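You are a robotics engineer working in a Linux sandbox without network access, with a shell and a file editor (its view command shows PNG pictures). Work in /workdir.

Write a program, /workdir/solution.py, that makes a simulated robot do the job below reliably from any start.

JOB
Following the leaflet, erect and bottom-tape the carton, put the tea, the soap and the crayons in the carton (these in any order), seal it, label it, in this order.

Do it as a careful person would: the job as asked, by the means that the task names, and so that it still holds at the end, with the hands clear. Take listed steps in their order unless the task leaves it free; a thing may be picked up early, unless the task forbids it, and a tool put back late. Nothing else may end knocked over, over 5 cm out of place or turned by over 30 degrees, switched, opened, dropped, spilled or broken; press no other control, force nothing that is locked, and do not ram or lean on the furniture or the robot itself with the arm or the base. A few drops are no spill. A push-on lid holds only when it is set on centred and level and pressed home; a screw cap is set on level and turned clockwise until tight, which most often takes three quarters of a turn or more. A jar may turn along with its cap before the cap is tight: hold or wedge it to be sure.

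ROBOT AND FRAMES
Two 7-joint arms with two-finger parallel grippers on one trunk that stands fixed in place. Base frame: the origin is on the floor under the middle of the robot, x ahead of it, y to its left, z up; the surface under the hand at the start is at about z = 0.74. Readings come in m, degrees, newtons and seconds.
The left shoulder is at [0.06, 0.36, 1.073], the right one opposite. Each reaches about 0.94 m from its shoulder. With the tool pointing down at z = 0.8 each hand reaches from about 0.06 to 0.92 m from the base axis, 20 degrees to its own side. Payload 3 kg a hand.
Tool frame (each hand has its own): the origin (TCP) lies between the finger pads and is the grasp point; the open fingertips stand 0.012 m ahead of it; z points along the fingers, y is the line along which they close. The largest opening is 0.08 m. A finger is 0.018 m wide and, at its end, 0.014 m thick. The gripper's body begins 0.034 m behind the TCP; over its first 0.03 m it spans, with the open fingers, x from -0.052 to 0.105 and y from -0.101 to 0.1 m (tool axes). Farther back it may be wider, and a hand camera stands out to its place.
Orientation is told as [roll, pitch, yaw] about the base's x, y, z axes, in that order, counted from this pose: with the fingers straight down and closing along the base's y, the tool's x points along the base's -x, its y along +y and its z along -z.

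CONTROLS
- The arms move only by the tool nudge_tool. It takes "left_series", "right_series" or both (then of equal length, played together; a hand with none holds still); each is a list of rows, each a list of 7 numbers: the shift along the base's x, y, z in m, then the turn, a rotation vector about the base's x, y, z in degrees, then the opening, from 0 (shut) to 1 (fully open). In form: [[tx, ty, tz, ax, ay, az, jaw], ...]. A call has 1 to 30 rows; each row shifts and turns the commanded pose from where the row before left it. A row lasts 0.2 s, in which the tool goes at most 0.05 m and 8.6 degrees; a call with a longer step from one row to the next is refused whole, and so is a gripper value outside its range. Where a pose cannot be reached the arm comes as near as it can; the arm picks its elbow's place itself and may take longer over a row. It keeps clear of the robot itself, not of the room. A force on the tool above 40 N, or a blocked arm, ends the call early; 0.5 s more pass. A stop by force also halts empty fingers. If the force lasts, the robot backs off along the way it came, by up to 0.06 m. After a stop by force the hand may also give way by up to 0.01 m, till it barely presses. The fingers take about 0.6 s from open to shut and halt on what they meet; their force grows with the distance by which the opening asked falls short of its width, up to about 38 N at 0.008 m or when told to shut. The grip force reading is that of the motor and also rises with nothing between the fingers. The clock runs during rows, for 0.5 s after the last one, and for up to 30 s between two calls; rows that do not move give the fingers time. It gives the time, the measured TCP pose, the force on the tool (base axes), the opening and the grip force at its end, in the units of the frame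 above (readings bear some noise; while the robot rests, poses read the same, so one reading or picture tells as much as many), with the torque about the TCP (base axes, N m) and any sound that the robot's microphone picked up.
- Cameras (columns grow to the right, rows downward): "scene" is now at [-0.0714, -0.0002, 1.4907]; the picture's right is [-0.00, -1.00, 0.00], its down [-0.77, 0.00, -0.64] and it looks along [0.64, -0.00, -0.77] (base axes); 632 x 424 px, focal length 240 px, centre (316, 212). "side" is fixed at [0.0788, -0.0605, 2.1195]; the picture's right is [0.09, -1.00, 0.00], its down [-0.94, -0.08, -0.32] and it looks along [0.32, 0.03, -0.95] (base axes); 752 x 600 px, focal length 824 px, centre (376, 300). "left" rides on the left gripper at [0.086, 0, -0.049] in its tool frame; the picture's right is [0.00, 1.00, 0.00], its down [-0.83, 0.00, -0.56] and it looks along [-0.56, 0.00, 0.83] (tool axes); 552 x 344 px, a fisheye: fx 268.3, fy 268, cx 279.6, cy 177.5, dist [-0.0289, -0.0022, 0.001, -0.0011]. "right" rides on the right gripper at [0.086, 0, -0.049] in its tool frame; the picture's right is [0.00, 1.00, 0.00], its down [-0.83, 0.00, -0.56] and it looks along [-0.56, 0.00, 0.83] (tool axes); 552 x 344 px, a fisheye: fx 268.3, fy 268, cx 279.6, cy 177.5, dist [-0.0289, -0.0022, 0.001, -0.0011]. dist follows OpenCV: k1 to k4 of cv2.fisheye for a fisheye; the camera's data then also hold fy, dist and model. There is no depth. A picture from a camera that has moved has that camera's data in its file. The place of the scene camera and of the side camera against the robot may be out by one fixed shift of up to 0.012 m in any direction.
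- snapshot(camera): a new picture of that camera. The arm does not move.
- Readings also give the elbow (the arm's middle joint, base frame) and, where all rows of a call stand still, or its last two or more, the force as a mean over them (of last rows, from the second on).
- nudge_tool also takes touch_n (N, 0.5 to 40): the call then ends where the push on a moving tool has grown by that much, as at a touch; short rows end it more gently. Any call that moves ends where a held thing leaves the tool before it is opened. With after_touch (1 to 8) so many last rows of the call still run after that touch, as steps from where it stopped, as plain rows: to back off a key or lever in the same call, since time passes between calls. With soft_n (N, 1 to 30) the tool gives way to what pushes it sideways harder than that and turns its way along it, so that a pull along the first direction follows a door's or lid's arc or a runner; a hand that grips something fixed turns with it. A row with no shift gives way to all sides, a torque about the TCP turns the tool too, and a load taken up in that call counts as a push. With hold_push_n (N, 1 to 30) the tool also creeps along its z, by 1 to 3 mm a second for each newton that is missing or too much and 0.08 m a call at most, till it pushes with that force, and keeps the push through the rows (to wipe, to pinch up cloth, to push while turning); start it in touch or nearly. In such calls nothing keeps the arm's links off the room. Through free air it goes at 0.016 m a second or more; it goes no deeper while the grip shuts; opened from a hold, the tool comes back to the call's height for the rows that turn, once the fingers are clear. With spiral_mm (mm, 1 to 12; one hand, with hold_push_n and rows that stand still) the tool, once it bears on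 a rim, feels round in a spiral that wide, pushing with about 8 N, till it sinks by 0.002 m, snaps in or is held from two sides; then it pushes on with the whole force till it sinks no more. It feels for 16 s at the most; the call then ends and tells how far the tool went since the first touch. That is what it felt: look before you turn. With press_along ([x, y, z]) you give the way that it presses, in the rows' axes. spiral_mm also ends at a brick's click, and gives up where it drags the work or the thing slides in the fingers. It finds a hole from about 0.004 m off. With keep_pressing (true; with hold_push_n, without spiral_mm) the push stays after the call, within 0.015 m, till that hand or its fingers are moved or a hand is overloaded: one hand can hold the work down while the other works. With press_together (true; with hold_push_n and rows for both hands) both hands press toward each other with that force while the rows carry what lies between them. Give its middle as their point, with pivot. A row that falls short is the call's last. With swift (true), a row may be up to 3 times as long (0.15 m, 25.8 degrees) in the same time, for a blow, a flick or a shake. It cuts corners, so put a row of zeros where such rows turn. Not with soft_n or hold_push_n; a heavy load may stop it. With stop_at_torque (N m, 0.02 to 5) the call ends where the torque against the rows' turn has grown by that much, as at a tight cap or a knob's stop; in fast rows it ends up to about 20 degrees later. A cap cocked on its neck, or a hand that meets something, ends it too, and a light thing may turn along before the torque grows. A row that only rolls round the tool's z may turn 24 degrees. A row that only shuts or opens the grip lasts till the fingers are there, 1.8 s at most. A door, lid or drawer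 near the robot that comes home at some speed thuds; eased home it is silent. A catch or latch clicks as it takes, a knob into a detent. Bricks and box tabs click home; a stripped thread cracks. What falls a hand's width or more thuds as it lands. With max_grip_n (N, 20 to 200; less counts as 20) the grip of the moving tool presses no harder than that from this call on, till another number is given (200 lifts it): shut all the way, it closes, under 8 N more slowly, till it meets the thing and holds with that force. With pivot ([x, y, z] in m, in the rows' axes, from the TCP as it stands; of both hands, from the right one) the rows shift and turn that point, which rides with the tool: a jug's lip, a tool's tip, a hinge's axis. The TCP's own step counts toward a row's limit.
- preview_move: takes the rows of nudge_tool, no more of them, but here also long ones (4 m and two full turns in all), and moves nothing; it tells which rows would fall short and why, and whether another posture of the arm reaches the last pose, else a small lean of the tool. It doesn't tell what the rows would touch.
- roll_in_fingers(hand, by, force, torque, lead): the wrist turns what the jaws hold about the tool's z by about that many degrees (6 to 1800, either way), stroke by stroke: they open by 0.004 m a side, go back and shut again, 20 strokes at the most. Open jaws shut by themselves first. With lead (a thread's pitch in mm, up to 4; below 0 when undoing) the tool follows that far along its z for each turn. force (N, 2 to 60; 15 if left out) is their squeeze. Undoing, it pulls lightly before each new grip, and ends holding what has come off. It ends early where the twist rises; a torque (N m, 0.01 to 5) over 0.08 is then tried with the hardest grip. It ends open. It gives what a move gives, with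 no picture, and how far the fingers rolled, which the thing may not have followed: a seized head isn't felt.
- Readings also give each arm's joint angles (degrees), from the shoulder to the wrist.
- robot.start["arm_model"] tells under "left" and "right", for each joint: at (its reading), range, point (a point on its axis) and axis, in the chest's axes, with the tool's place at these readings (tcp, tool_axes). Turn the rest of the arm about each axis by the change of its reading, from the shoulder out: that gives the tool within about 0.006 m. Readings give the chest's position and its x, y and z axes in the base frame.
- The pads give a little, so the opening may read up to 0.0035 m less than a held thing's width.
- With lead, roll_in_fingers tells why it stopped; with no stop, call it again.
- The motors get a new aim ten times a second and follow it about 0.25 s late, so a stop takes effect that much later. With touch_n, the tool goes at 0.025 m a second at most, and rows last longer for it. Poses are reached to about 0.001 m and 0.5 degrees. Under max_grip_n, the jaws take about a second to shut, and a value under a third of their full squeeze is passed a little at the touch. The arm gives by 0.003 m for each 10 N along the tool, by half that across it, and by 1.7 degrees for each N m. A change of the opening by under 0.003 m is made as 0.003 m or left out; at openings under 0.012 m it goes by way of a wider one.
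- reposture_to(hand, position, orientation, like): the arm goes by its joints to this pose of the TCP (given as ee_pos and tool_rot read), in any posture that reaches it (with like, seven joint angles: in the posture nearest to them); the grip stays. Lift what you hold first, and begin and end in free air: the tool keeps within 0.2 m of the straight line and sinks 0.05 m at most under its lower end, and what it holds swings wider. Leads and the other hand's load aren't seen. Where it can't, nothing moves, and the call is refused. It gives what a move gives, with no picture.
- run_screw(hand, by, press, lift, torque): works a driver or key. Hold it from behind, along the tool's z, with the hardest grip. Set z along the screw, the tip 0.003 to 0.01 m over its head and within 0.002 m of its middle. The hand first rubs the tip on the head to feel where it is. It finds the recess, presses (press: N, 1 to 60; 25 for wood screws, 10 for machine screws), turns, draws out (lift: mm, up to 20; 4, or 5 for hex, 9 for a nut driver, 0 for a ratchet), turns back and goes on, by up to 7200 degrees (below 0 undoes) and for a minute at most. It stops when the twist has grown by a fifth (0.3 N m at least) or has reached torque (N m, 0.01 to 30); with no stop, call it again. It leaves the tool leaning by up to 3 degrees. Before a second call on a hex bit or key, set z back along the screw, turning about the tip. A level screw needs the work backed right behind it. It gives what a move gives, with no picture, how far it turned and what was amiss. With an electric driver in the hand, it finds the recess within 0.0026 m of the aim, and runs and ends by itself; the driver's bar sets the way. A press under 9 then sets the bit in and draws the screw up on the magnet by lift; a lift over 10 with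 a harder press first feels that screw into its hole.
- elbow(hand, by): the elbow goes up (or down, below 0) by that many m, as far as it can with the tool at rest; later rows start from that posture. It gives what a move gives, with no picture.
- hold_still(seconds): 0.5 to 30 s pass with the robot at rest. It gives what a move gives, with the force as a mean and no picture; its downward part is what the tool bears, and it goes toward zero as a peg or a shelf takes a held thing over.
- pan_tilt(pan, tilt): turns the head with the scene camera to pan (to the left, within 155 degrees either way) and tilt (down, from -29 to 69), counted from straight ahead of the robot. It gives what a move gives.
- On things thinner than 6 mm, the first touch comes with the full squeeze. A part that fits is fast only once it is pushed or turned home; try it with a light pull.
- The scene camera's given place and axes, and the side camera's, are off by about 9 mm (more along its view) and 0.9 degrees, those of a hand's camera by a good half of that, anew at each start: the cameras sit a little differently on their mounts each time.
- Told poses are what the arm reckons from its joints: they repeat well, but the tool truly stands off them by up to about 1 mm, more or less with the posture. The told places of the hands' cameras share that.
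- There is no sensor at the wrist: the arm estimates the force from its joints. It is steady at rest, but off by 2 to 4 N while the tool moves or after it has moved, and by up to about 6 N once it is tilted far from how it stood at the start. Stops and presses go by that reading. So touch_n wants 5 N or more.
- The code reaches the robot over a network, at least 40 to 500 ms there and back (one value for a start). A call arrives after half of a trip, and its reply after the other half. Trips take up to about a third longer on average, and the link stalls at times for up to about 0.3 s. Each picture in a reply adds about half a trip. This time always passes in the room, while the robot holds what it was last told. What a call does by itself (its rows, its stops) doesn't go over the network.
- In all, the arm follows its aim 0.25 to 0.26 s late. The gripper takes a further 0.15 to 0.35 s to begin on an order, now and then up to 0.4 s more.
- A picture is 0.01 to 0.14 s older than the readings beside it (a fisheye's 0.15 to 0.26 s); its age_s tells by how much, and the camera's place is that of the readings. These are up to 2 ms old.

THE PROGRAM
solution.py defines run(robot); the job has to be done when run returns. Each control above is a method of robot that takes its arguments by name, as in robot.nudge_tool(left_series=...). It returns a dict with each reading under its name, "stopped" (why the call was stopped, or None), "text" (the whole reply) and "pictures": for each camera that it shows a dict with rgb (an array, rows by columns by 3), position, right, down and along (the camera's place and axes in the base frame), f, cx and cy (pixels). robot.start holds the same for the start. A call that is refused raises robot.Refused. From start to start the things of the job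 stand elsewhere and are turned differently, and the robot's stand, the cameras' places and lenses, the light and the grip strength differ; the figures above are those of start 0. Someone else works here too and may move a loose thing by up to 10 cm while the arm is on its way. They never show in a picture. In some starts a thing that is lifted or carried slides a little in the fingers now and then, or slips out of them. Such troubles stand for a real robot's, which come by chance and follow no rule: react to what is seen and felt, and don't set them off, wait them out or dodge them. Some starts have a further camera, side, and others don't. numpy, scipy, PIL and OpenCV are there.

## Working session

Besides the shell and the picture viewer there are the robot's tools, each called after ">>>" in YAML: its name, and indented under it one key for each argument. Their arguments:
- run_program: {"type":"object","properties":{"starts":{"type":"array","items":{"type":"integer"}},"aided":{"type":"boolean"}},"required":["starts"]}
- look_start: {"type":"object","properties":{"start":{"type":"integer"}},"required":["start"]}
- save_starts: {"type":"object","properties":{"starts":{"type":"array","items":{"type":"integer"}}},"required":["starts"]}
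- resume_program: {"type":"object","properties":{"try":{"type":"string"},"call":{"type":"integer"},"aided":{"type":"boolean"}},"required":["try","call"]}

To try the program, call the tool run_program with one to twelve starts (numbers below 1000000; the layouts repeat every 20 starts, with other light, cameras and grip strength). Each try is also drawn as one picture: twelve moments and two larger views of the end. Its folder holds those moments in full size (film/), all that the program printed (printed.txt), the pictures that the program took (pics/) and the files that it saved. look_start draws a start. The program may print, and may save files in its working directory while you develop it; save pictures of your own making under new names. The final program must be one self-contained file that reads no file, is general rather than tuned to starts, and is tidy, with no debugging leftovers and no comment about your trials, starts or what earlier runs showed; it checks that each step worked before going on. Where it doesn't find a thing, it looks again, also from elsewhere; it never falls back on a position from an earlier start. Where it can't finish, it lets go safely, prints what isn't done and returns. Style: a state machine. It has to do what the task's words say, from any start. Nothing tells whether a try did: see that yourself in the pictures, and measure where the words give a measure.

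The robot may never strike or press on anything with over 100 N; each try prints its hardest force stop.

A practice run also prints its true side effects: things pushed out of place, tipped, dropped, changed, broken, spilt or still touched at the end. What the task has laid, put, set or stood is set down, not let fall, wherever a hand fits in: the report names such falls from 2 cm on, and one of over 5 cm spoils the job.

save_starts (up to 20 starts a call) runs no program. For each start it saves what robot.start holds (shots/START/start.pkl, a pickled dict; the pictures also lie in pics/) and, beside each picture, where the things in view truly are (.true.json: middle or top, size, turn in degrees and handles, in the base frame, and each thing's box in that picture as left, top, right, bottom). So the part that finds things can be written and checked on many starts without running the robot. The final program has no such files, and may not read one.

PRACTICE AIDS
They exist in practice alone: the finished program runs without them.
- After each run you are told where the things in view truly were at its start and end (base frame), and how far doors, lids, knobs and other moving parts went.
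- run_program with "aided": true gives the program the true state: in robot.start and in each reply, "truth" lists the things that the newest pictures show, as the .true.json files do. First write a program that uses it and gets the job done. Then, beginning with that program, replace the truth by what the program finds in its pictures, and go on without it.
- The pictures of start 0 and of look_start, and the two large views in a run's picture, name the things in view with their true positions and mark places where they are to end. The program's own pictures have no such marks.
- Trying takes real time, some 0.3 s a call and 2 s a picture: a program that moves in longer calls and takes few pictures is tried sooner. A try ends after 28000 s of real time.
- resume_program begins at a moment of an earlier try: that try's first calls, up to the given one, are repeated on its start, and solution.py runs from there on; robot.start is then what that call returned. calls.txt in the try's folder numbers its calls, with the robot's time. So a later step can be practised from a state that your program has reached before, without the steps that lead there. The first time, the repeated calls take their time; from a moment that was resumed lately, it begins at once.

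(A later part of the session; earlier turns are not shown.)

View /tmp/a.png

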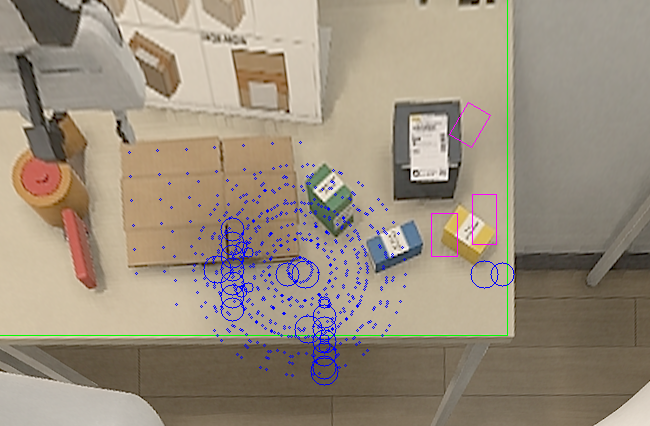

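```bash
cd /workdir; ls; wc -l src/*.py dev/*.py; cat B; cat src/a_base.py
```

```text
B
L
M
S
dev
pics
runs
shots
solution.py
src
start0
   283 src/a_base.py
    61 src/b_eyes.py
   308 src/c_plan.py
   329 src/d_job.py
    30 dev/base0.py
   161 dev/base1.py
    45 dev/cam.py
    35 dev/dry.py
    34 dev/e1.py
    15 dev/e10.py
    18 dev/e11.py
    16 dev/e12.py
    33 dev/e13.py
    17 dev/e14.py
    32 dev/e15.py
    16 dev/e16.py
     9 dev/e17.py
    31 dev/e18.py
    19 dev/e19.py
    29 dev/e2.py
    18 dev/e20.py
    21 dev/e21.py
    19 dev/e22.py
    27 dev/e23.py
     9 dev/e24.py
    16 dev/e25.py
    15 dev/e26.py
    11 dev/e27.py
    23 dev/e28.py
    14 dev/e29.py
     9 dev/e3.py
    17 dev/e30.py
    12 dev/e31.py
    19 dev/e4.py
    16 dev/e5.py
    19 dev/e6.py
    23 dev/e7.py
    20 dev/e8.py
    15 dev/e9.py
    44 dev/fake.py
    74 dev/h_log.py
    62 dev/h_truth.py
    16 dev/k1.py
    24 dev/k2.py
    66 dev/kin.py
    21 dev/lay.py
    12 dev/mont.py
    36 dev/p1.py
    10 dev/p2.py
    12 dev/pv.py
    24 dev/rec.py
     8 dev/st.py
     7 dev/truth.py
    11 dev/x1.py
    27 dev/x2.py
     8 dev/x3.py
    10 dev/x4.py
    11 dev/x5.py
    11 dev/x6.py
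  2338 total
#!/usr/bin/env python3
"""B [truth] [stop=a,b] [resume=RUN@CALL] [extra=file] | B final"""
import sys, glob, pickle
a = dict((x.split('=') + [''])[:2] for x in sys.argv[1:])
s = '\n\n\n'.join(open(f).read().strip('\n') for f in sorted(glob.glob('/workdir/src/*.py'))) + '\n'
if 'final' not in a:
    res = None
    if 'resume' in a:
        r, c = a['resume'].split('@'); st = pickle.load(open(glob.glob(f'/workdir/runs/{int(r.split("_")[0]):03d}_start{(r+"_*").split("_")[1]}/states.pkl')[0], 'rb'))[int(c)]
        if 'state' in a: st[0]['state'] = a['state']
        res = (int(c), pickle.dumps(st))
    s += f"\nTRUTH = {'truth' in a}; STOP = {a.get('stop', '').split(',')}; RESUME = {res!r}\n"
    s += open('/workdir/dev/h_log.py').read() + open('/workdir/dev/h_truth.py').read()
    if 'extra' in a: s += open(a['extra']).read()
open('/workdir/solution.py', 'w').write(s); compile(s, 'solution.py', 'exec')
"""Erects, bottom-tapes, packs, seals and labels a carton with two arms.

The job is a state machine (class Job). Every state measures what it works on with the hand
cameras, acts, checks the outcome and names the next state. Lengths are in m, angles in degrees.
"""
from collections import Counter, namedtuple
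from itertools import combinations, product

import cv2
import numpy as np
from scipy.optimize import least_squares
from scipy.spatial.transform import Rotation

# ---------------------------------------------------------------------------- sizes of things

TABLE = 0.74
LENGTH, WIDTH, CARD, FLAP = 0.204, 0.144, 0.0035, 0.071     # carton, between the middles of its walls
RIM = {'bottom': 0.172, 'top': 0.103}                       # height of the long hinges of the end that is up
FLAT = (0.344, 0.243)                                       # the carton as it lies folded
GOODS = {'tea': (0.075, 0.05, 0.06), 'soap': (0.085, 0.052, 0.034), 'crayons': (0.1, 0.048, 0.028)}
LABEL = (0.113, 0.066)
FEEDER = (0.118, 0.12, 0.075)
GUN_GRIP = np.array([-0.026, -0.016, 0.029])                # on the handle, from the lying gun's middle
ROLLER = np.array([0.168, -0.037, 0.0])                     # the gun's roller, from that grip
HANDS = ('left', 'right')
SIDE = {'left': 1, 'right': -1}

# ---------------------------------------------------------------------------- geometry

X, Y, UP = np.eye(3)
DOWN = np.diag([-1.0, 1.0, -1.0])                           # the tool's axes with the fingers straight down


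def vec(*parts):
    return np.array(parts, float)


def unit(v):
    return v / np.maximum(np.linalg.norm(v, axis=-1, keepdims=True), 1e-12)


def sin(angle):
    return np.sin(np.radians(angle))


def cos(angle):
    return np.cos(np.radians(angle))


def wrap(angle, period=360):
    return (angle + period / 2) % period - period / 2


def level(angle):
    """The level unit vector with this heading."""
    return vec(cos(angle), sin(angle), 0)


def heading_of(v):
    return np.degrees(np.arctan2(v[1], v[0]))


def turn(rotation_vector):
    return Rotation.from_rotvec(rotation_vector, degrees=True).as_matrix()


def turn_between(start, end):
    return Rotation.from_matrix(end @ start.T).as_rotvec(degrees=True)


class Spot:
    """A place on the table with a heading: a points ahead, n to the left. Calling it gives a point."""

    def __init__(self, x, y, heading):
        self.x, self.y, self.heading = x, y, heading
        self.origin, self.a, self.n = vec(x, y, TABLE), level(heading), level(heading + 90)
        self.axes = np.stack([self.a, self.n, UP], 1)

    def __call__(self, ahead=0.0, left=0.0, up=0.0):
        return self.origin + self.axes @ vec(ahead, left, up)

    def __repr__(self):
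        return f'({self.x:.3f}, {self.y:.3f}) heading {self.heading:.1f}'

    def world(self, points):
        return self.origin + np.asarray(points) @ self.axes.T

    def local(self, points):
        return (points - self.origin) @ self.axes

    def moved(self, ahead=0.0, left=0.0, by=0.0):
        return Spot(*self(ahead, left)[:2], self.heading + by)

    def toward(self, other, share):
        x, y, _ = self.origin + share * (other.origin - self.origin)
        return Spot(x, y, self.heading + share * wrap(other.heading - self.heading))

    def near(self, other, distance, angle, period=360):
        return (np.linalg.norm(self.origin - other.origin) < distance
                and abs(wrap(self.heading - other.heading, period)) < angle)


class Pose(namedtuple('Pose', 'p R jaw', defaults=[None])):
    """The TCP, the tool's axes and the opening (None: as it is)."""

    def shifted(self, by):
        return self._replace(p=self.p + by)

    def raised(self, by):
        return self.shifted(by * UP)

    def at_height(self, height):
        return self.raised(TABLE + height - self.p[2])

    def opened(self, jaw):
        return self._replace(jaw=jaw)


def tool_axes(z, x):
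    z = unit(z)
    x = unit(x - z * (x @ z))
    return np.stack([x, np.cross(z, x), z], 1)


def leaning(toward, angle, camera_up=False):
    """Fingers tilted from straight down toward a level direction; the camera is behind or above them."""
    side = 1 if camera_up else -1
    return tool_axes(toward * sin(angle) - UP * cos(angle), side * (toward * cos(angle) + UP * sin(angle)))


def touching(point, R, jaw=None, with_part=(0, 0, 0.012)):
    """The pose that brings a part of the hand (by default the fingertips) to a point."""
    return Pose(point - R @ vec(*with_part), R, jaw)


def looking(eye, target, ahead=None):
    """The pose that puts the hand's camera at eye, aimed at target, the fingers on the side ahead."""
    along = unit(target - eye)
    ahead = unit(along * vec(1, 1, 0)) if ahead is None else ahead
    down = unit(ahead - along * (ahead @ along))
    R = tool_axes(0.827 * along - 0.562 * down, -0.562 * along - 0.827 * down)
    return touching(eye, R, 1.0, (0.086, 0, -0.049))


# ---------------------------------------------------------------------------- moving the arms

class Trouble(Exception):
    """A step did not go as meant."""


class Arms:
    """Moves the hands through lists of poses and keeps the newest readings."""

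    MIDDLE_YAW = {'left': -40, 'right': 25}     # a hand never turns through the yaw opposite to this
    PARK = {'left': looking(vec(0.38, 0.52, 1.24), vec(0.56, 0.42, TABLE), X),
            'right': looking(vec(0.38, -0.32, 1.24), vec(0.56, -0.22, TABLE), X)}

    def __init__(self, robot):
        self.robot, self.reading, self.heard = robot, robot.start, ''
        self.aim = {h: self.pose(h).opened(min(1.0, self.width(h) / 0.08)) for h in HANDS}

    def pose(self, hand):
        R = Rotation.from_euler('xyz', self.reading[hand + '_tool_rot'], degrees=True).as_matrix() @ DOWN
        return Pose(vec(*self.reading[hand + '_ee_pos']), R)

    def width(self, hand):
        return self.reading[hand + '_width']

    def force(self, hand):
        return vec(*self.reading[hand + '_wrist_force'])

    def call(self, control, **arguments):
        self.reading = getattr(self.robot, control)(**arguments)
        self.heard += ' '.join(line for line in self.reading['text'].splitlines() if line.startswith('heard'))

    def wait(self, seconds):
        self.call('hold_still', seconds=seconds)

    def tilt_and_yaw(self, hand, R):
        axis = np.cross(-UP, R[:, 2])
        tilt = unit(axis) * np.degrees(np.arctan2(np.linalg.norm(axis), -R[2, 2]))
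        yaw = heading_of(-turn(-tilt) @ R[:, 0])
        return vec(tilt[0], tilt[1], self.MIDDLE_YAW[hand] + wrap(yaw - self.MIDDLE_YAW[hand]))

    def between(self, hand, start, end, count):
        """count poses that lead from start to end, the tilt and the yaw changing evenly."""
        a, b = self.tilt_and_yaw(hand, start.R), self.tilt_and_yaw(hand, end.R)
        jaw = start.jaw if end.jaw is None else end.jaw
        poses = []
        for share in np.arange(1, count + 1) / count:
            v = a + share * (b - a)
            poses.append(Pose(start.p + share * (end.p - start.p), turn(v * (1, 1, 0)) @ turn(v * UP) @ DOWN, jaw))
        return poses

    def go(self, left=(), right=(), step=0.04, exact=True):
        """Both hands pass their poses in time with each other, at most step a row."""
        ways = {h: list(way) for h, way in zip(HANDS, (left, right)) if len(way)}
        paths = {h: [self.aim[h]] for h in ways}
        for i in range(max(map(len, ways.values()))):
            ends = {h: way[min(i, len(way) - 1)] for h, way in ways.items()}
            count = 1
            for h, end in ends.items():
                start = paths[h][-1]
                change = self.tilt_and_yaw(h, end.R) - self.tilt_and_yaw(h, start.R)
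                count = max(count, np.linalg.norm(end.p - start.p) / step, (np.hypot(*change[:2]) + abs(change[2])) / 8)
            for h, end in ends.items():
                paths[h] += self.between(h, paths[h][-1], end, int(np.ceil(count)))
        self.follow({h: path[1:] for h, path in paths.items()}, exact)

    def follow(self, paths, exact):
        while any(paths.values()):
            series = {}
            for h in paths:
                part, paths[h] = [self.aim[h]] + paths[h][:30], paths[h][30:]
                series[h + '_series'] = [[*map(float, b.p - a.p), *map(float, turn_between(a.R, b.R)), float(b.jaw)]
                                         for a, b in zip(part, part[1:])]
                self.aim[h] = part[-1]
            self.call('nudge_tool', **series)
            if self.reading['stopped']:
                for h in HANDS:
                    self.aim[h] = self.pose(h).opened(self.aim[h].jaw)
                raise Trouble(self.reading['stopped'])
            short = [h for h in paths if any(key.startswith(h + ' hand out of reach') for key in self.reading)]
            for h in short:
                meant, self.aim[h] = self.aim[h], self.pose(h).opened(self.aim[h].jaw)
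                miss = np.linalg.norm(meant.p - self.aim[h].p) + np.linalg.norm(turn_between(meant.R, self.aim[h].R)) / 500
                if exact and miss > 0.012:
                    raise Trouble(f'the {h} hand cannot reach its pose')
            if short and any(paths.values()):
                self.go(**{h: path[:1] for h, path in paths.items()}, step=0.02, exact=False)

    def move(self, hand, *poses, **options):
        self.go(**{hand: poses}, **options)

    def grip(self, hand, jaw):
        self.move(hand, self.aim[hand].opened(jaw))
        return self.width(hand)

    def press(self, hand, pose, force):
        """Brings a hand down on something at about this pose, till it bears on it with that force."""
        self.move(hand, pose.raised(0.006), step=0.015)
        self.move(hand, pose.raised(-0.001), step=0.003)
        for _ in range(5):
            missing = force - self.force(hand)[2]
            if missing < 3:
                return
            self.move(hand, self.aim[hand].raised(-min(missing / 3500, 0.004)), step=0.002)
        raise Trouble(f'there is nothing under the {hand} hand')

    def travel(self, **goals):
        """Empty hands rise clear of everything on the table, turn apart from each other and go to their goals."""
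        ways = {}
        for h, goal in goals.items():
            start = self.aim[h]
            high = [pose.at_height(max(0.33, pose.p[2] - TABLE)) for pose in (start, goal)]
            half = self.between(h, *high, 2)[0]
            if np.linalg.norm(self.tilt_and_yaw(h, goal.R) - self.tilt_and_yaw(h, start.R)) > 100:
                half = half.shifted(0.5 * (self.PARK[h].p - half.p))
            ways[h] = [high[0], half, high[1], goal]
        self.go(**ways, exact=False)
        for h in goals:
            self.aim[h] = self.aim[h].shifted(0.5 * (self.pose(h).p - self.aim[h].p))    # sums of rows drift

    def park(self, *hands):
        """Takes hands out of the way, to where they overlook the table, with the elbows up."""
        hands = hands or HANDS
        away = [h for h in hands if np.linalg.norm(self.aim[h].p - self.PARK[h].p) > 0.005]
        if away:
            self.travel(**{h: self.PARK[h] for h in away})
        for h in hands:
            joints = self.reading[h + '_joint angles']
            if max(abs(joints[0]), abs(joints[2]), abs(joints[4])) > 35:
                self.straighten(h)

    def straighten(self, hand):
        try:
            self.call('reposture_to', hand=hand, position=list(self.reading[hand + '_ee_pos']),
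                      orientation=list(self.reading[hand + '_tool_rot']), like=[5, 0, 0, 95, 0, 100, 5])
        except self.robot.Refused:
            return
        self.aim[hand] = self.pose(hand).opened(self.aim[hand].jaw)
```

```bash
cd /workdir; cat src/b_eyes.py src/c_plan.py
```

```text
# ---------------------------------------------------------------------------- seeing

# flaps: how far the near, far, left and right flap of the end that is up are folded in.
Carton = namedtuple('Carton', 'box skew flaps end')


class Eyes:
    """Finds things with the hand cameras."""

    def __init__(self, robot, arms):
        self.robot, self.arms = robot, arms

    def picture(self, hand):
        return self.robot.snapshot(camera=hand)['pictures'][hand]

    def pictures_from(self, **poses):
        away = {h: pose for h, pose in poses.items() if np.linalg.norm(self.arms.aim[h].p - pose.p) > 0.03}
        if away:
            self.arms.travel(**away)
        return [self.picture(h) for h in poses]

    def calibrate(self):
        views = []
        for x, out, z, aim, roll in ((0.42, 0.1, 1.12, 0.62, 45), (0.3, -0.03, 1.08, 0.7, 0), (0.45, 0.05, 1.15, 0.62, -50),
                                     (0.58, 0.0, 1.22, 0.6, 0)):
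            poses = {}
            for h, side in SIDE.items():
                y = 0.09 + side * 0.29
                poses[h] = looking(vec(x, y + side * out, z), vec(aim, y - side * 0.1, TABLE), level(-side * roll))
            views.append(self.pictures_from(**poses))
        self.fit_mounts(views)

    def survey(self):
        return self.find_all(self.pictures_from(**Arms.PARK))

    def flat(self, guess):
        eyes = {h: guess(up=0.33) + side * 0.2 * Y - 0.14 * X for h, side in SIDE.items()}
        return self.fit_flat(self.pictures_from(**{h: looking(eye, guess() + 0.03 * X) for h, eye in eyes.items()}), guess)

    def carton(self, guess, hands):
        spot = Spot(guess.box.x, guess.box.y, 0)
        poses = {h: looking(spot(-0.15, SIDE[h] * 0.22, RIM[guess.end] + 0.25), spot(0.02, -SIDE[h] * 0.03, RIM[guess.end] - 0.04))
                 for h in hands}
        return self.fit_carton(self.pictures_from(**poses), guess)

    def good(self, name, guess):
        ahead = level(35 + wrap(guess.heading - 35, 180))
        return self.fit_good(self.pictures_from(right=looking(guess(up=0.28) - 0.1 * ahead, guess(), ahead)), name, guess)

    def gun(self, guess):
        return self.fit_gun(self.pictures_from(left=looking(guess(-0.1, 0, 0.27), guess(0.01), guess.a)), guess)

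    def gun_in_hand(self, box):
        hand = self.arms.pose('left')
        eye = hand.p + 0.18 * box.a - 0.19 * box.n + 0.08 * UP
        return self.fit_slip(self.pictures_from(right=looking(eye, hand.p - 0.04 * UP)), hand)

    def label(self, guess):
        return self.fit_label(self.pictures_from(right=looking(guess(-0.09, -0.03, 0.29), guess(-0.01, 0, FEEDER[2]), guess.a)), guess)


# ---------------------------------------------------------------------------- hand poses of the steps
# flat: the folded carton's middle, heading from its short panel to its long one; the bottom flaps are
# on its right. box: the standing carton's middle, heading along the seam; the front wall is on its left.

def pinning(flat, height):
    """The left fingertips on the short panel of the flat carton."""
    return touching(flat(-0.105, 0, height), leaning(flat.a, 33, True), 0.7, (-0.008, 0, 0.012))


def lifting_flap(flat, angle, radius):
    """One right pad against the edge of the long bottom flap, which has risen by angle."""
    tilt = np.interp(angle, (25, 65), (15, 25))
    edge = flat(0.049, -0.051 - radius * cos(angle), 0.009 + radius * sin(angle))
    return touching(edge, tool_axes(flat.n * sin(tilt) - UP * cos(tilt), flat.a), 0.75, (0, 0.03, 0.005))


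def opening(stand, skew):
    """The right hand holds the standing tube by its back flap; a left finger swings the short wall out to skew."""
    box = stand.moved(by=90 - skew / 2)
    wall, flap = level(box.heading + skew), UP * cos(28) - box.n * sin(28)
    corner = box(0.1) - 0.07 * wall
    pushed = corner + 0.115 * wall + 0.004 * level(box.heading + skew - 90) + 0.155 * UP
    held = corner - 0.08 * box.a - 0.002 * box.n + (RIM['bottom'] + 0.003) * UP + 0.047 * flap
    return (touching(pushed, leaning(-stand.n, 78, True), 1.0, (0, -0.04, 0.011)),
            Pose(held, tool_axes(-flap, -box.a), 0.0))


def squeezing(box, start_skew, skew, gap=0.0):
    """Shut fingertips on the tube's two sharp corners, as far apart as these are at skew."""
    line = unit(LENGTH * box.a + WIDTH * level(box.heading + start_skew))
    half = np.linalg.norm(0.2 * X + 0.14 * level(skew)) / 2 + 0.001 + gap
    facing = level(heading_of(line) + np.interp(skew, (110, 160), (0, 20)))
    return tuple(touching(box(up=0.15) + s * half * line, leaning(-s * facing, 80, True), 0.0) for s in (1, -1))


def holding_front_flap(box, skew):
    return Pose(box(up=RIM['bottom'] + 0.056) + WIDTH / 2 * level(box.heading + skew), leaning(box.a, 0))


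def spreading(box, rim, side, angle):
    """Shut fingertips inside a long flap that leans outward by angle."""
    radius = np.interp(angle, (80, 100), (0.056, 0.044))
    point = box(0, side * (0.069 + radius * sin(angle)), rim + radius * cos(angle))
    R = leaning(-side * box.n, np.interp(angle, (30, 80), (20, 0)))
    return touching(point, R, 0.0, (0.008 * np.clip((90 - angle) / 10, -1, 1), 0, 0.012))


def folding_end(box, rim, end, angle, radius, inward=-0.003):
    """Shut right fingertips on top of the edge of a short flap (end: 1 far, -1 near), folded in by angle."""
    ahead = end * (0.098 - radius * sin(angle) + 0.002 * cos(angle) - inward)
    return touching(box(ahead, 0.005, rim - 0.004 + radius * cos(angle) + CARD * sin(angle)), leaning(box.n, 0), 0.0)


def holding_ends(box, rim, depth):
    """The open right fingers on both short flaps."""
    return touching(box(0, -0.045, rim - depth), leaning(box.n, 0), 1.0)


def folding_side(box, rim, side, angle):
    """Shut fingertips outside a long flap that is folded in by angle."""
    radius, tilt = np.interp(angle, (-30, 50), (0.066, 0.05)), np.interp(angle, (-70, -40, 0, 60), (70, 82, 70, 62))
    point = box(0, side * (0.07 - radius * sin(angle) + CARD * cos(angle)), rim + radius * cos(angle) + CARD * sin(angle))
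    part = (-0.008 * np.clip((angle + tilt - 90) / 20, -1, 1), 0, 0.012)
    return touching(point, leaning(-side * box.n, tilt, True), 0.0, part)


def beside_flap(box, rim, side, angle):
    return folding_side(box, rim, side, angle).shifted(side * 0.025 * box.n)


def holding_seam(box, rim, depth):
    """The right fingers on both long flaps at the far end."""
    return touching(box(0.062, 0, rim + CARD - depth), leaning(level(box.heading + 140), 30), 0.9, (0.006, 0, 0.012))


def holding_lid(box, rim, depth):
    """The right fingers on the near right corner of the shut flaps."""
    return touching(box(-0.06, -0.045, rim + CARD - depth), leaning(box.n, 20), 0.3, (0.008, 0, 0.012))


# The roller's way as (ahead, height over the rim, the gun's dip, share of the twist). On a wall the hand is
# twisted against the handle, which turns a little between the pads and so presses the roller on like a spring.
# Raising the gun at the far wall brings the blade to the tape.
TAPE_START = ((-0.05, 0.11, 90, 0), (-0.125, 0.09, 96, 0), (-0.125, -0.054, 96, 0))
TAPE_NEAR = ((-0.108, -0.049, 96, 0), (-0.108, -0.039, 96, 0.7), (-0.108, 0.003, 96, 0.7))
TAPE_CORNER = ((-0.108, 0.007, 98, 0.1), (-0.106, 0.018, 100, 0), (-0.1, 0.027, 102, 0), (-0.092, 0.026, 103, 0))
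TAPE_LAND = ((-0.091, 0.013, 103, 0), (-0.045, 0.013, 112, 0))
TAPE_TOP = ((-0.02, 0.013, 102, 0), (0.0, 0.013, 90, 0), (0.05, 0.012, 70, 0), (0.1, 0.009, 55, 0))
TAPE_FAR = ((0.107, 0.012, 50, 0), (0.119, 0.012, 40, 0), (0.122, -0.003, 32, 0), (0.114, -0.005, 32, 0),
            (0.114, -0.012, 32, -1), (0.114, -0.047, 34, -1))
TAPE_CUT = ((0.114, -0.047, 46, -1), (0.114, -0.047, 52, -1), (0.119, -0.047, 64, -1))
TAPE_END = ((0.119, -0.047, 64, 0), (0.135, -0.04, 70, 0), (0.135, 0.08, 80, 0))


def taping(box, rim, way, slip=(0, 0, 0), twist=10):
    """The left hand's poses that take the gun's roller along a way. slip: how the gun has moved between the pads."""
    poses = []
    for ahead, height, dip, share in way:
        nose = -cos(dip) * box.a - sin(dip) * UP
        grip = box(ahead, 0, rim + height) - np.stack([nose, np.cross(box.n, nose), box.n], 1) @ ROLLER
        R = tool_axes(-box.n, nose) @ turn(UP * share * twist) @ turn(Y * slip[2])
        poses.append(touching(grip, R, None, (slip[0], 0, slip[1])))
    return poses


def gripping_gun(gun, rolled=0.0):
    """The left hand on the handle of the gun, which lies on the table or is rolled up on the rim of its roll."""
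    rim, roll = gun(0.046, 0.061), turn(-rolled * gun.a)
    return Pose(rim + roll @ (gun(*GUN_GRIP) - rim), roll @ tool_axes(-UP, gun.a))


def clamping(box, side, turned, gap, lift=0.0):
    """Open fingertips gap off a long wall of the carton, which is turned by 0 to 180 from bottom up to upright."""
    slant = np.interp(turned, (0, 180), (35, -25))
    low = 0.105 if turned < 90 else RIM['bottom'] + CARD - 0.105
    height = 0.18 * sin(turned) + low * abs(cos(turned)) ** 1.5 + lift
    point = box(0, side * ((WIDTH + CARD) / 2 + gap + 0.008 * abs(sin(slant))), height)
    return touching(point, turn(box.n * turned) @ leaning(-side * box.n, 90 - slant), 1.0)


# The hand does not fit into the carton. So a low thing that goes on its floor is taken at one end and
# aslant, and hangs down to the floor when the hand stands upright; the crayons go on the soap.
Packing = namedtuple('Packing', 'off_centre tilt over_top ahead yaw')
PACKING = {'tea': Packing(0.014, 0, 0.003, -0.04, 180),
           'soap': Packing(0.037, 23, 0.005, 0.018, 0),
           'crayons': Packing(0.006, 0, 0.002, 0.035, 0)}


def gripping_good(name, spot, off_centre=0.0, tilt=0.0, over_top=-0.003, roll=0.0):
    _, width, height = GOODS[name]
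    R = turn(spot.a * roll) @ leaning(spot.a, tilt)
    return Pose(spot(-off_centre, 0, height + over_top), R, (width + 0.016 + abs(roll) * 0.0003) / 0.08)


def holding_label(label, ahead, height, jaw=None):
    """The right hand from behind and left of the label, which slopes down and ahead from between its fingers."""
    return Pose(label(ahead, 0.004, height), tool_axes(unit(label.a - UP) - label.n, -label.n), jaw)


def laying_label(label, lid, laid):
    """The right hand's pose when that much of the label's length lies on the lid."""
    free = (LABEL[0] - 0.008 - laid) * cos(45)
    return holding_label(label, LABEL[0] / 2 - laid - free, lid + free)


def pressing_label(label, ahead, left, height):
    return touching(label(ahead, left, height), leaning(label.n, 45), 0.0, (0.008, 0, 0.012))


# ---------------------------------------------------------------------------- room and reach

class Block:
    """The room that a thing takes; its near face may lean back by slope."""

    def __init__(self, spot, size, slope=0.0):
        self.spot, self.size, self.slope = spot, size, slope

    def gap(self, balls):
        """How far the nearest of some balls (x, y, z, radius) keeps off."""
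        a, n, z = np.moveaxis(self.spot.local(balls[..., :3]), -1, 0)
        length, width, height = self.size
        front = (self.slope * z - a - length / 2) / np.hypot(1, self.slope)
        out = np.stack([np.maximum(front, a - length / 2), abs(n) - width / 2, z - height])
        return (np.linalg.norm(np.maximum(out, 0), axis=0) + np.minimum(out.max(0), 0) - balls[..., 3]).min(-1)


def gun_blocks(gun):
    return [Block(gun.moved(-0.08, -0.016), (0.14, 0.024, 0.042)), Block(gun.moved(0.046, 0.008), (0.105, 0.11, 0.058)),
            Block(gun.moved(0.125, -0.04), (0.06, 0.05, 0.058))]


def hand_balls(pose):
    """The hand as balls (x, y, z, radius)."""
    half = 0.04 * (pose.jaw or 0)
    balls = [(0, y, z, r) for y in np.linspace(-0.08, 0.08, 7) for z, r in ((-0.056, 0.023), (-0.087, 0.026))]
    balls += [(-0.032, 0, -0.063, 0.027), (0.09, 0, -0.068, 0.022), (0, 0, -0.15, 0.046), (0, 0, -0.235, 0.05)]
    balls += [(0, s * (half + y), z, r) for s in (1, -1) for y, z, r in ((0.007, 0.004, 0.008), (0.016, -0.022, 0.011))]
    balls = np.array(balls)
    return np.c_[pose.p + balls[:, :3] @ pose.R.T, balls[:, 3]]


def sheet(spot, length, width, height=0.0):
    """Points (balls without size) all over a level rectangle."""
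    grid = product(*(np.linspace(-side / 2, side / 2, int(side / 0.06) + 2) for side in (length, width)))
    return np.array([(*spot(a, n, height), 0) for a, n in grid])


def spread_over(places, balls):
    """A copy of the balls for each of the places."""
    return np.c_[places, np.zeros(len(places))][:, None] + balls


def strain(hand, p, R):
    """0 where an arm with its elbow up takes a pose with ease, about 1 at the end of its reach or of its last joint."""
    shoulder, flange = vec(0.06, 0.36 * SIDE[hand], 1.073), p - 0.207 * R[:, 2]
    wrist = flange
    for _ in range(4):
        reach = np.linalg.norm(wrist - shoulder, axis=-1, keepdims=True)
        out = (wrist - shoulder) / reach
        along = np.clip((reach ** 2 + 0.327 ** 2 - 0.393 ** 2) / (2 * reach), -0.3, 0.32)
        elbow = shoulder + along * out + np.sqrt(0.327 ** 2 - along ** 2) * unit(UP - out * out[..., 2:])
        back = unit((elbow - wrist) @ R[:, :2])
        wrist = flange + 0.088 * back @ R[:, :2].T
    reach = np.linalg.norm(wrist - shoulder, axis=-1)
    last_joint = wrap(SIDE[hand] * np.degrees(np.arctan2(back[..., 1], back[..., 0])) + 45)
    return np.max([(reach - 0.62) / 0.09, (0.27 - reach) / 0.08, (abs(last_joint) - 135) / 30, 0 * reach], 0)


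class Layout:
    """What stands where on the table, and the choice of places to work in."""

    def __init__(self, table, leaflet, label, gun, goods):
        self.table, self.gun, self.label, self.goods = table, gun, label, goods
        self.leaflet = Block(leaflet, (0.193, 0.42, 0.265), 0.5)
        self.work = self.stand = self.swept = None

    def fixed_blocks(self):
        return [self.leaflet, Block(self.label.moved(0.026), FEEDER)]

    def blocks(self, without=None):
        return (self.fixed_blocks() + gun_blocks(self.gun)
                + [Block(spot, GOODS[name]) for name, spot in self.goods.items() if name != without])

    def gap(self, balls, without=None):
        return np.min([block.gap(balls) for block in self.blocks(without)], 0)

    def inside_table(self, points):
        """How far points lie within the table's outline."""
        sides = unit(np.roll(self.table, -1, 0) - self.table)
        inward = np.c_[-sides[:, 1], sides[:, 0]]
        return (points[..., :2] @ inward.T - (self.table * inward).sum(1)).min(-1)

    def place_costs(self, places, empty_handed, with_gun, card, footprint):
        """How cramped some steps, given about the base's axis, are at each place; and the room that they sweep."""
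        low = np.vstack([card] + [hand_balls(pose) for _, pose in empty_handed])
        swept = np.vstack([low] + [hand_balls(pose) for _, pose in with_gun])
        gaps = [block.gap(spread_over(places, swept)) for block in self.fixed_blocks()]
        gaps += [block.gap(spread_over(places, low)) for block in gun_blocks(self.gun)]
        gaps.append(self.inside_table(spread_over(places, footprint)).min(1) + 0.01)
        worries = [np.maximum(1 - gap / 0.04, 0) for gap in gaps]
        worries += [strain(hand, places + pose.p, pose.R) for hand, pose in empty_handed + with_gun]
        return np.sum(np.array(worries) ** 4, 0), swept

    def choose_places(self, flat):
        """Where to open the carton (stand) and where to do the rest (work), for most room and reach."""
        places = np.array([(x, y, 0) for x in np.arange(0.34, 0.66, 0.01) for y in np.arange(-0.1, 0.35, 0.01)])
        places = places[self.inside_table(places) > 0.09]
        if not len(places):
            raise Trouble('there is no place to work on the table')
        distance = np.linalg.norm((places - flat.origin)[:, :2], axis=1)
        choices = []
        for heading in range(-45, 6, 5):
            box = Spot(0, 0, heading)
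            poses = [(h, clamping(box, s, turned, 0.02)) for h, s in SIDE.items() for turned in (0, 30, 150, 180)]
            poses += [(h, beside_flap(box, RIM['top'], s, -80)) for h, s in SIDE.items()]
            poses += [('right', folding_end(box, RIM['bottom'], 1, 0, FLAP)), ('right', laying_label(box.moved(0, 0.035, 180), RIM['top'], 0.02))]
            with_gun = [('left', pose) for rim in RIM.values() for pose in taping(box, rim, TAPE_START[1:] + TAPE_FAR[2::3])]
            with_gun.append(('right', holding_seam(box, RIM['top'], 0)))
            cost, swept = self.place_costs(places, poses, with_gun, sheet(box, 0.21, 0.27, 0.075), sheet(box, LENGTH, WIDTH))
            cost += 0.3 * distance + 0.002 * abs(heading)
            choices.append((cost.min(), places[cost.argmin()], heading, swept))
        _, place, heading, swept = min(choices, key=lambda choice: choice[0])
        self.work, self.swept = Spot(*place[:2], heading), swept + (*place, 0)

        stand = Spot(0, 0, 0)
        lying, tube = stand.moved(by=-90), stand.moved(by=72)
        pairs = [(pinning(lying, 0.01), lifting_flap(lying, 0, 0.08)), opening(stand, 0), opening(stand, 90),
                 squeezing(tube, 36, 36, 0.03), squeezing(tube, 36, 130)]
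        card = np.vstack([sheet(Spot(0, 0, flat.heading).toward(lying, share), *FLAT) for share in np.linspace(0, 1, 13)])
        poses = [item for pair in pairs for item in zip(HANDS, pair)]
        cost, swept = self.place_costs(places, poses, [], card, sheet(stand, 0.24, 0.1))
        place = places[np.argmin(cost + 0.2 * distance + 0.4 * np.linalg.norm(places - place, axis=1))]
        self.stand = Spot(*place[:2], 0)
        slide = [sheet(flat.toward(Spot(*place[:2], flat.heading), share), *FLAT) for share in (0, 0.5)]
        self.swept = np.vstack([self.swept, swept + (*place, 0)] + slide)

    def in_the_way(self):
        return [name for name, spot in self.goods.items() if Block(spot, GOODS[name]).gap(self.swept) < 0.025]

    def best_grip(self, name, spot, styles):
        """Of some ways to grip a good, from either end: the first with room for the hand, and that room."""
        choices = []
        for rank, (style, by) in enumerate(product(styles, (0, 180))):
            pose = gripping_good(name, spot.moved(by=by), *style)
            room = self.gap(np.vstack([hand_balls(pose), hand_balls(pose.raised(0.1))]), name)
            yaw = abs(wrap(spot.heading + by - 35))
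            cost = -min(room, 0.008) + 1e-4 * (rank // 2) + 2e-5 * yaw + 0.005 * strain('right', pose.p, pose.R) ** 4
            choices.append((cost, pose, spot.moved(by=by), room))
        return min(choices, key=lambda choice: choice[0])[1:]

    def free_place(self, name):
        """A spot for a good, out of the way of the work and with room to take it up again."""
        places = np.array([(x, y, 0) for x in np.arange(0.25, 0.85, 0.01) for y in np.arange(-0.6, 0.4, 0.01)])
        low = self.swept[self.swept[:, 2] - self.swept[:, 3] < TABLE + GOODS[name][2] + 0.025]
        work_gap = (np.linalg.norm(places[:, None, :2] - low[:, :2], axis=2) - low[:, 3]).min(1) - 0.055
        choices = []
        for heading in range(-30, 121, 30):
            spot = Spot(0, 0, heading)
            body = spread_over(places, sheet(spot, *GOODS[name][:2]))
            poses = gripping_good(name, spot), gripping_good(name, spot, *PACKING[name][:3])
            room = np.min([work_gap - 0.02, self.gap(body, name), self.inside_table(body).min(1) - 0.01,
                           self.gap(spread_over(places, np.vstack([*map(hand_balls, poses)])), name) + 0.01], 0)
            cost = (-np.minimum(room, 0.03) + 0.02 * strain('right', places + poses[0].p, poses[0].R) ** 4
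                    + 0.01 * np.linalg.norm((places - self.goods[name].origin)[:, :2], axis=1))
            choices.append((cost.min(), Spot(*places[cost.argmin(), :2], heading)))
        return min(choices, key=lambda choice: choice[0])[1]
```

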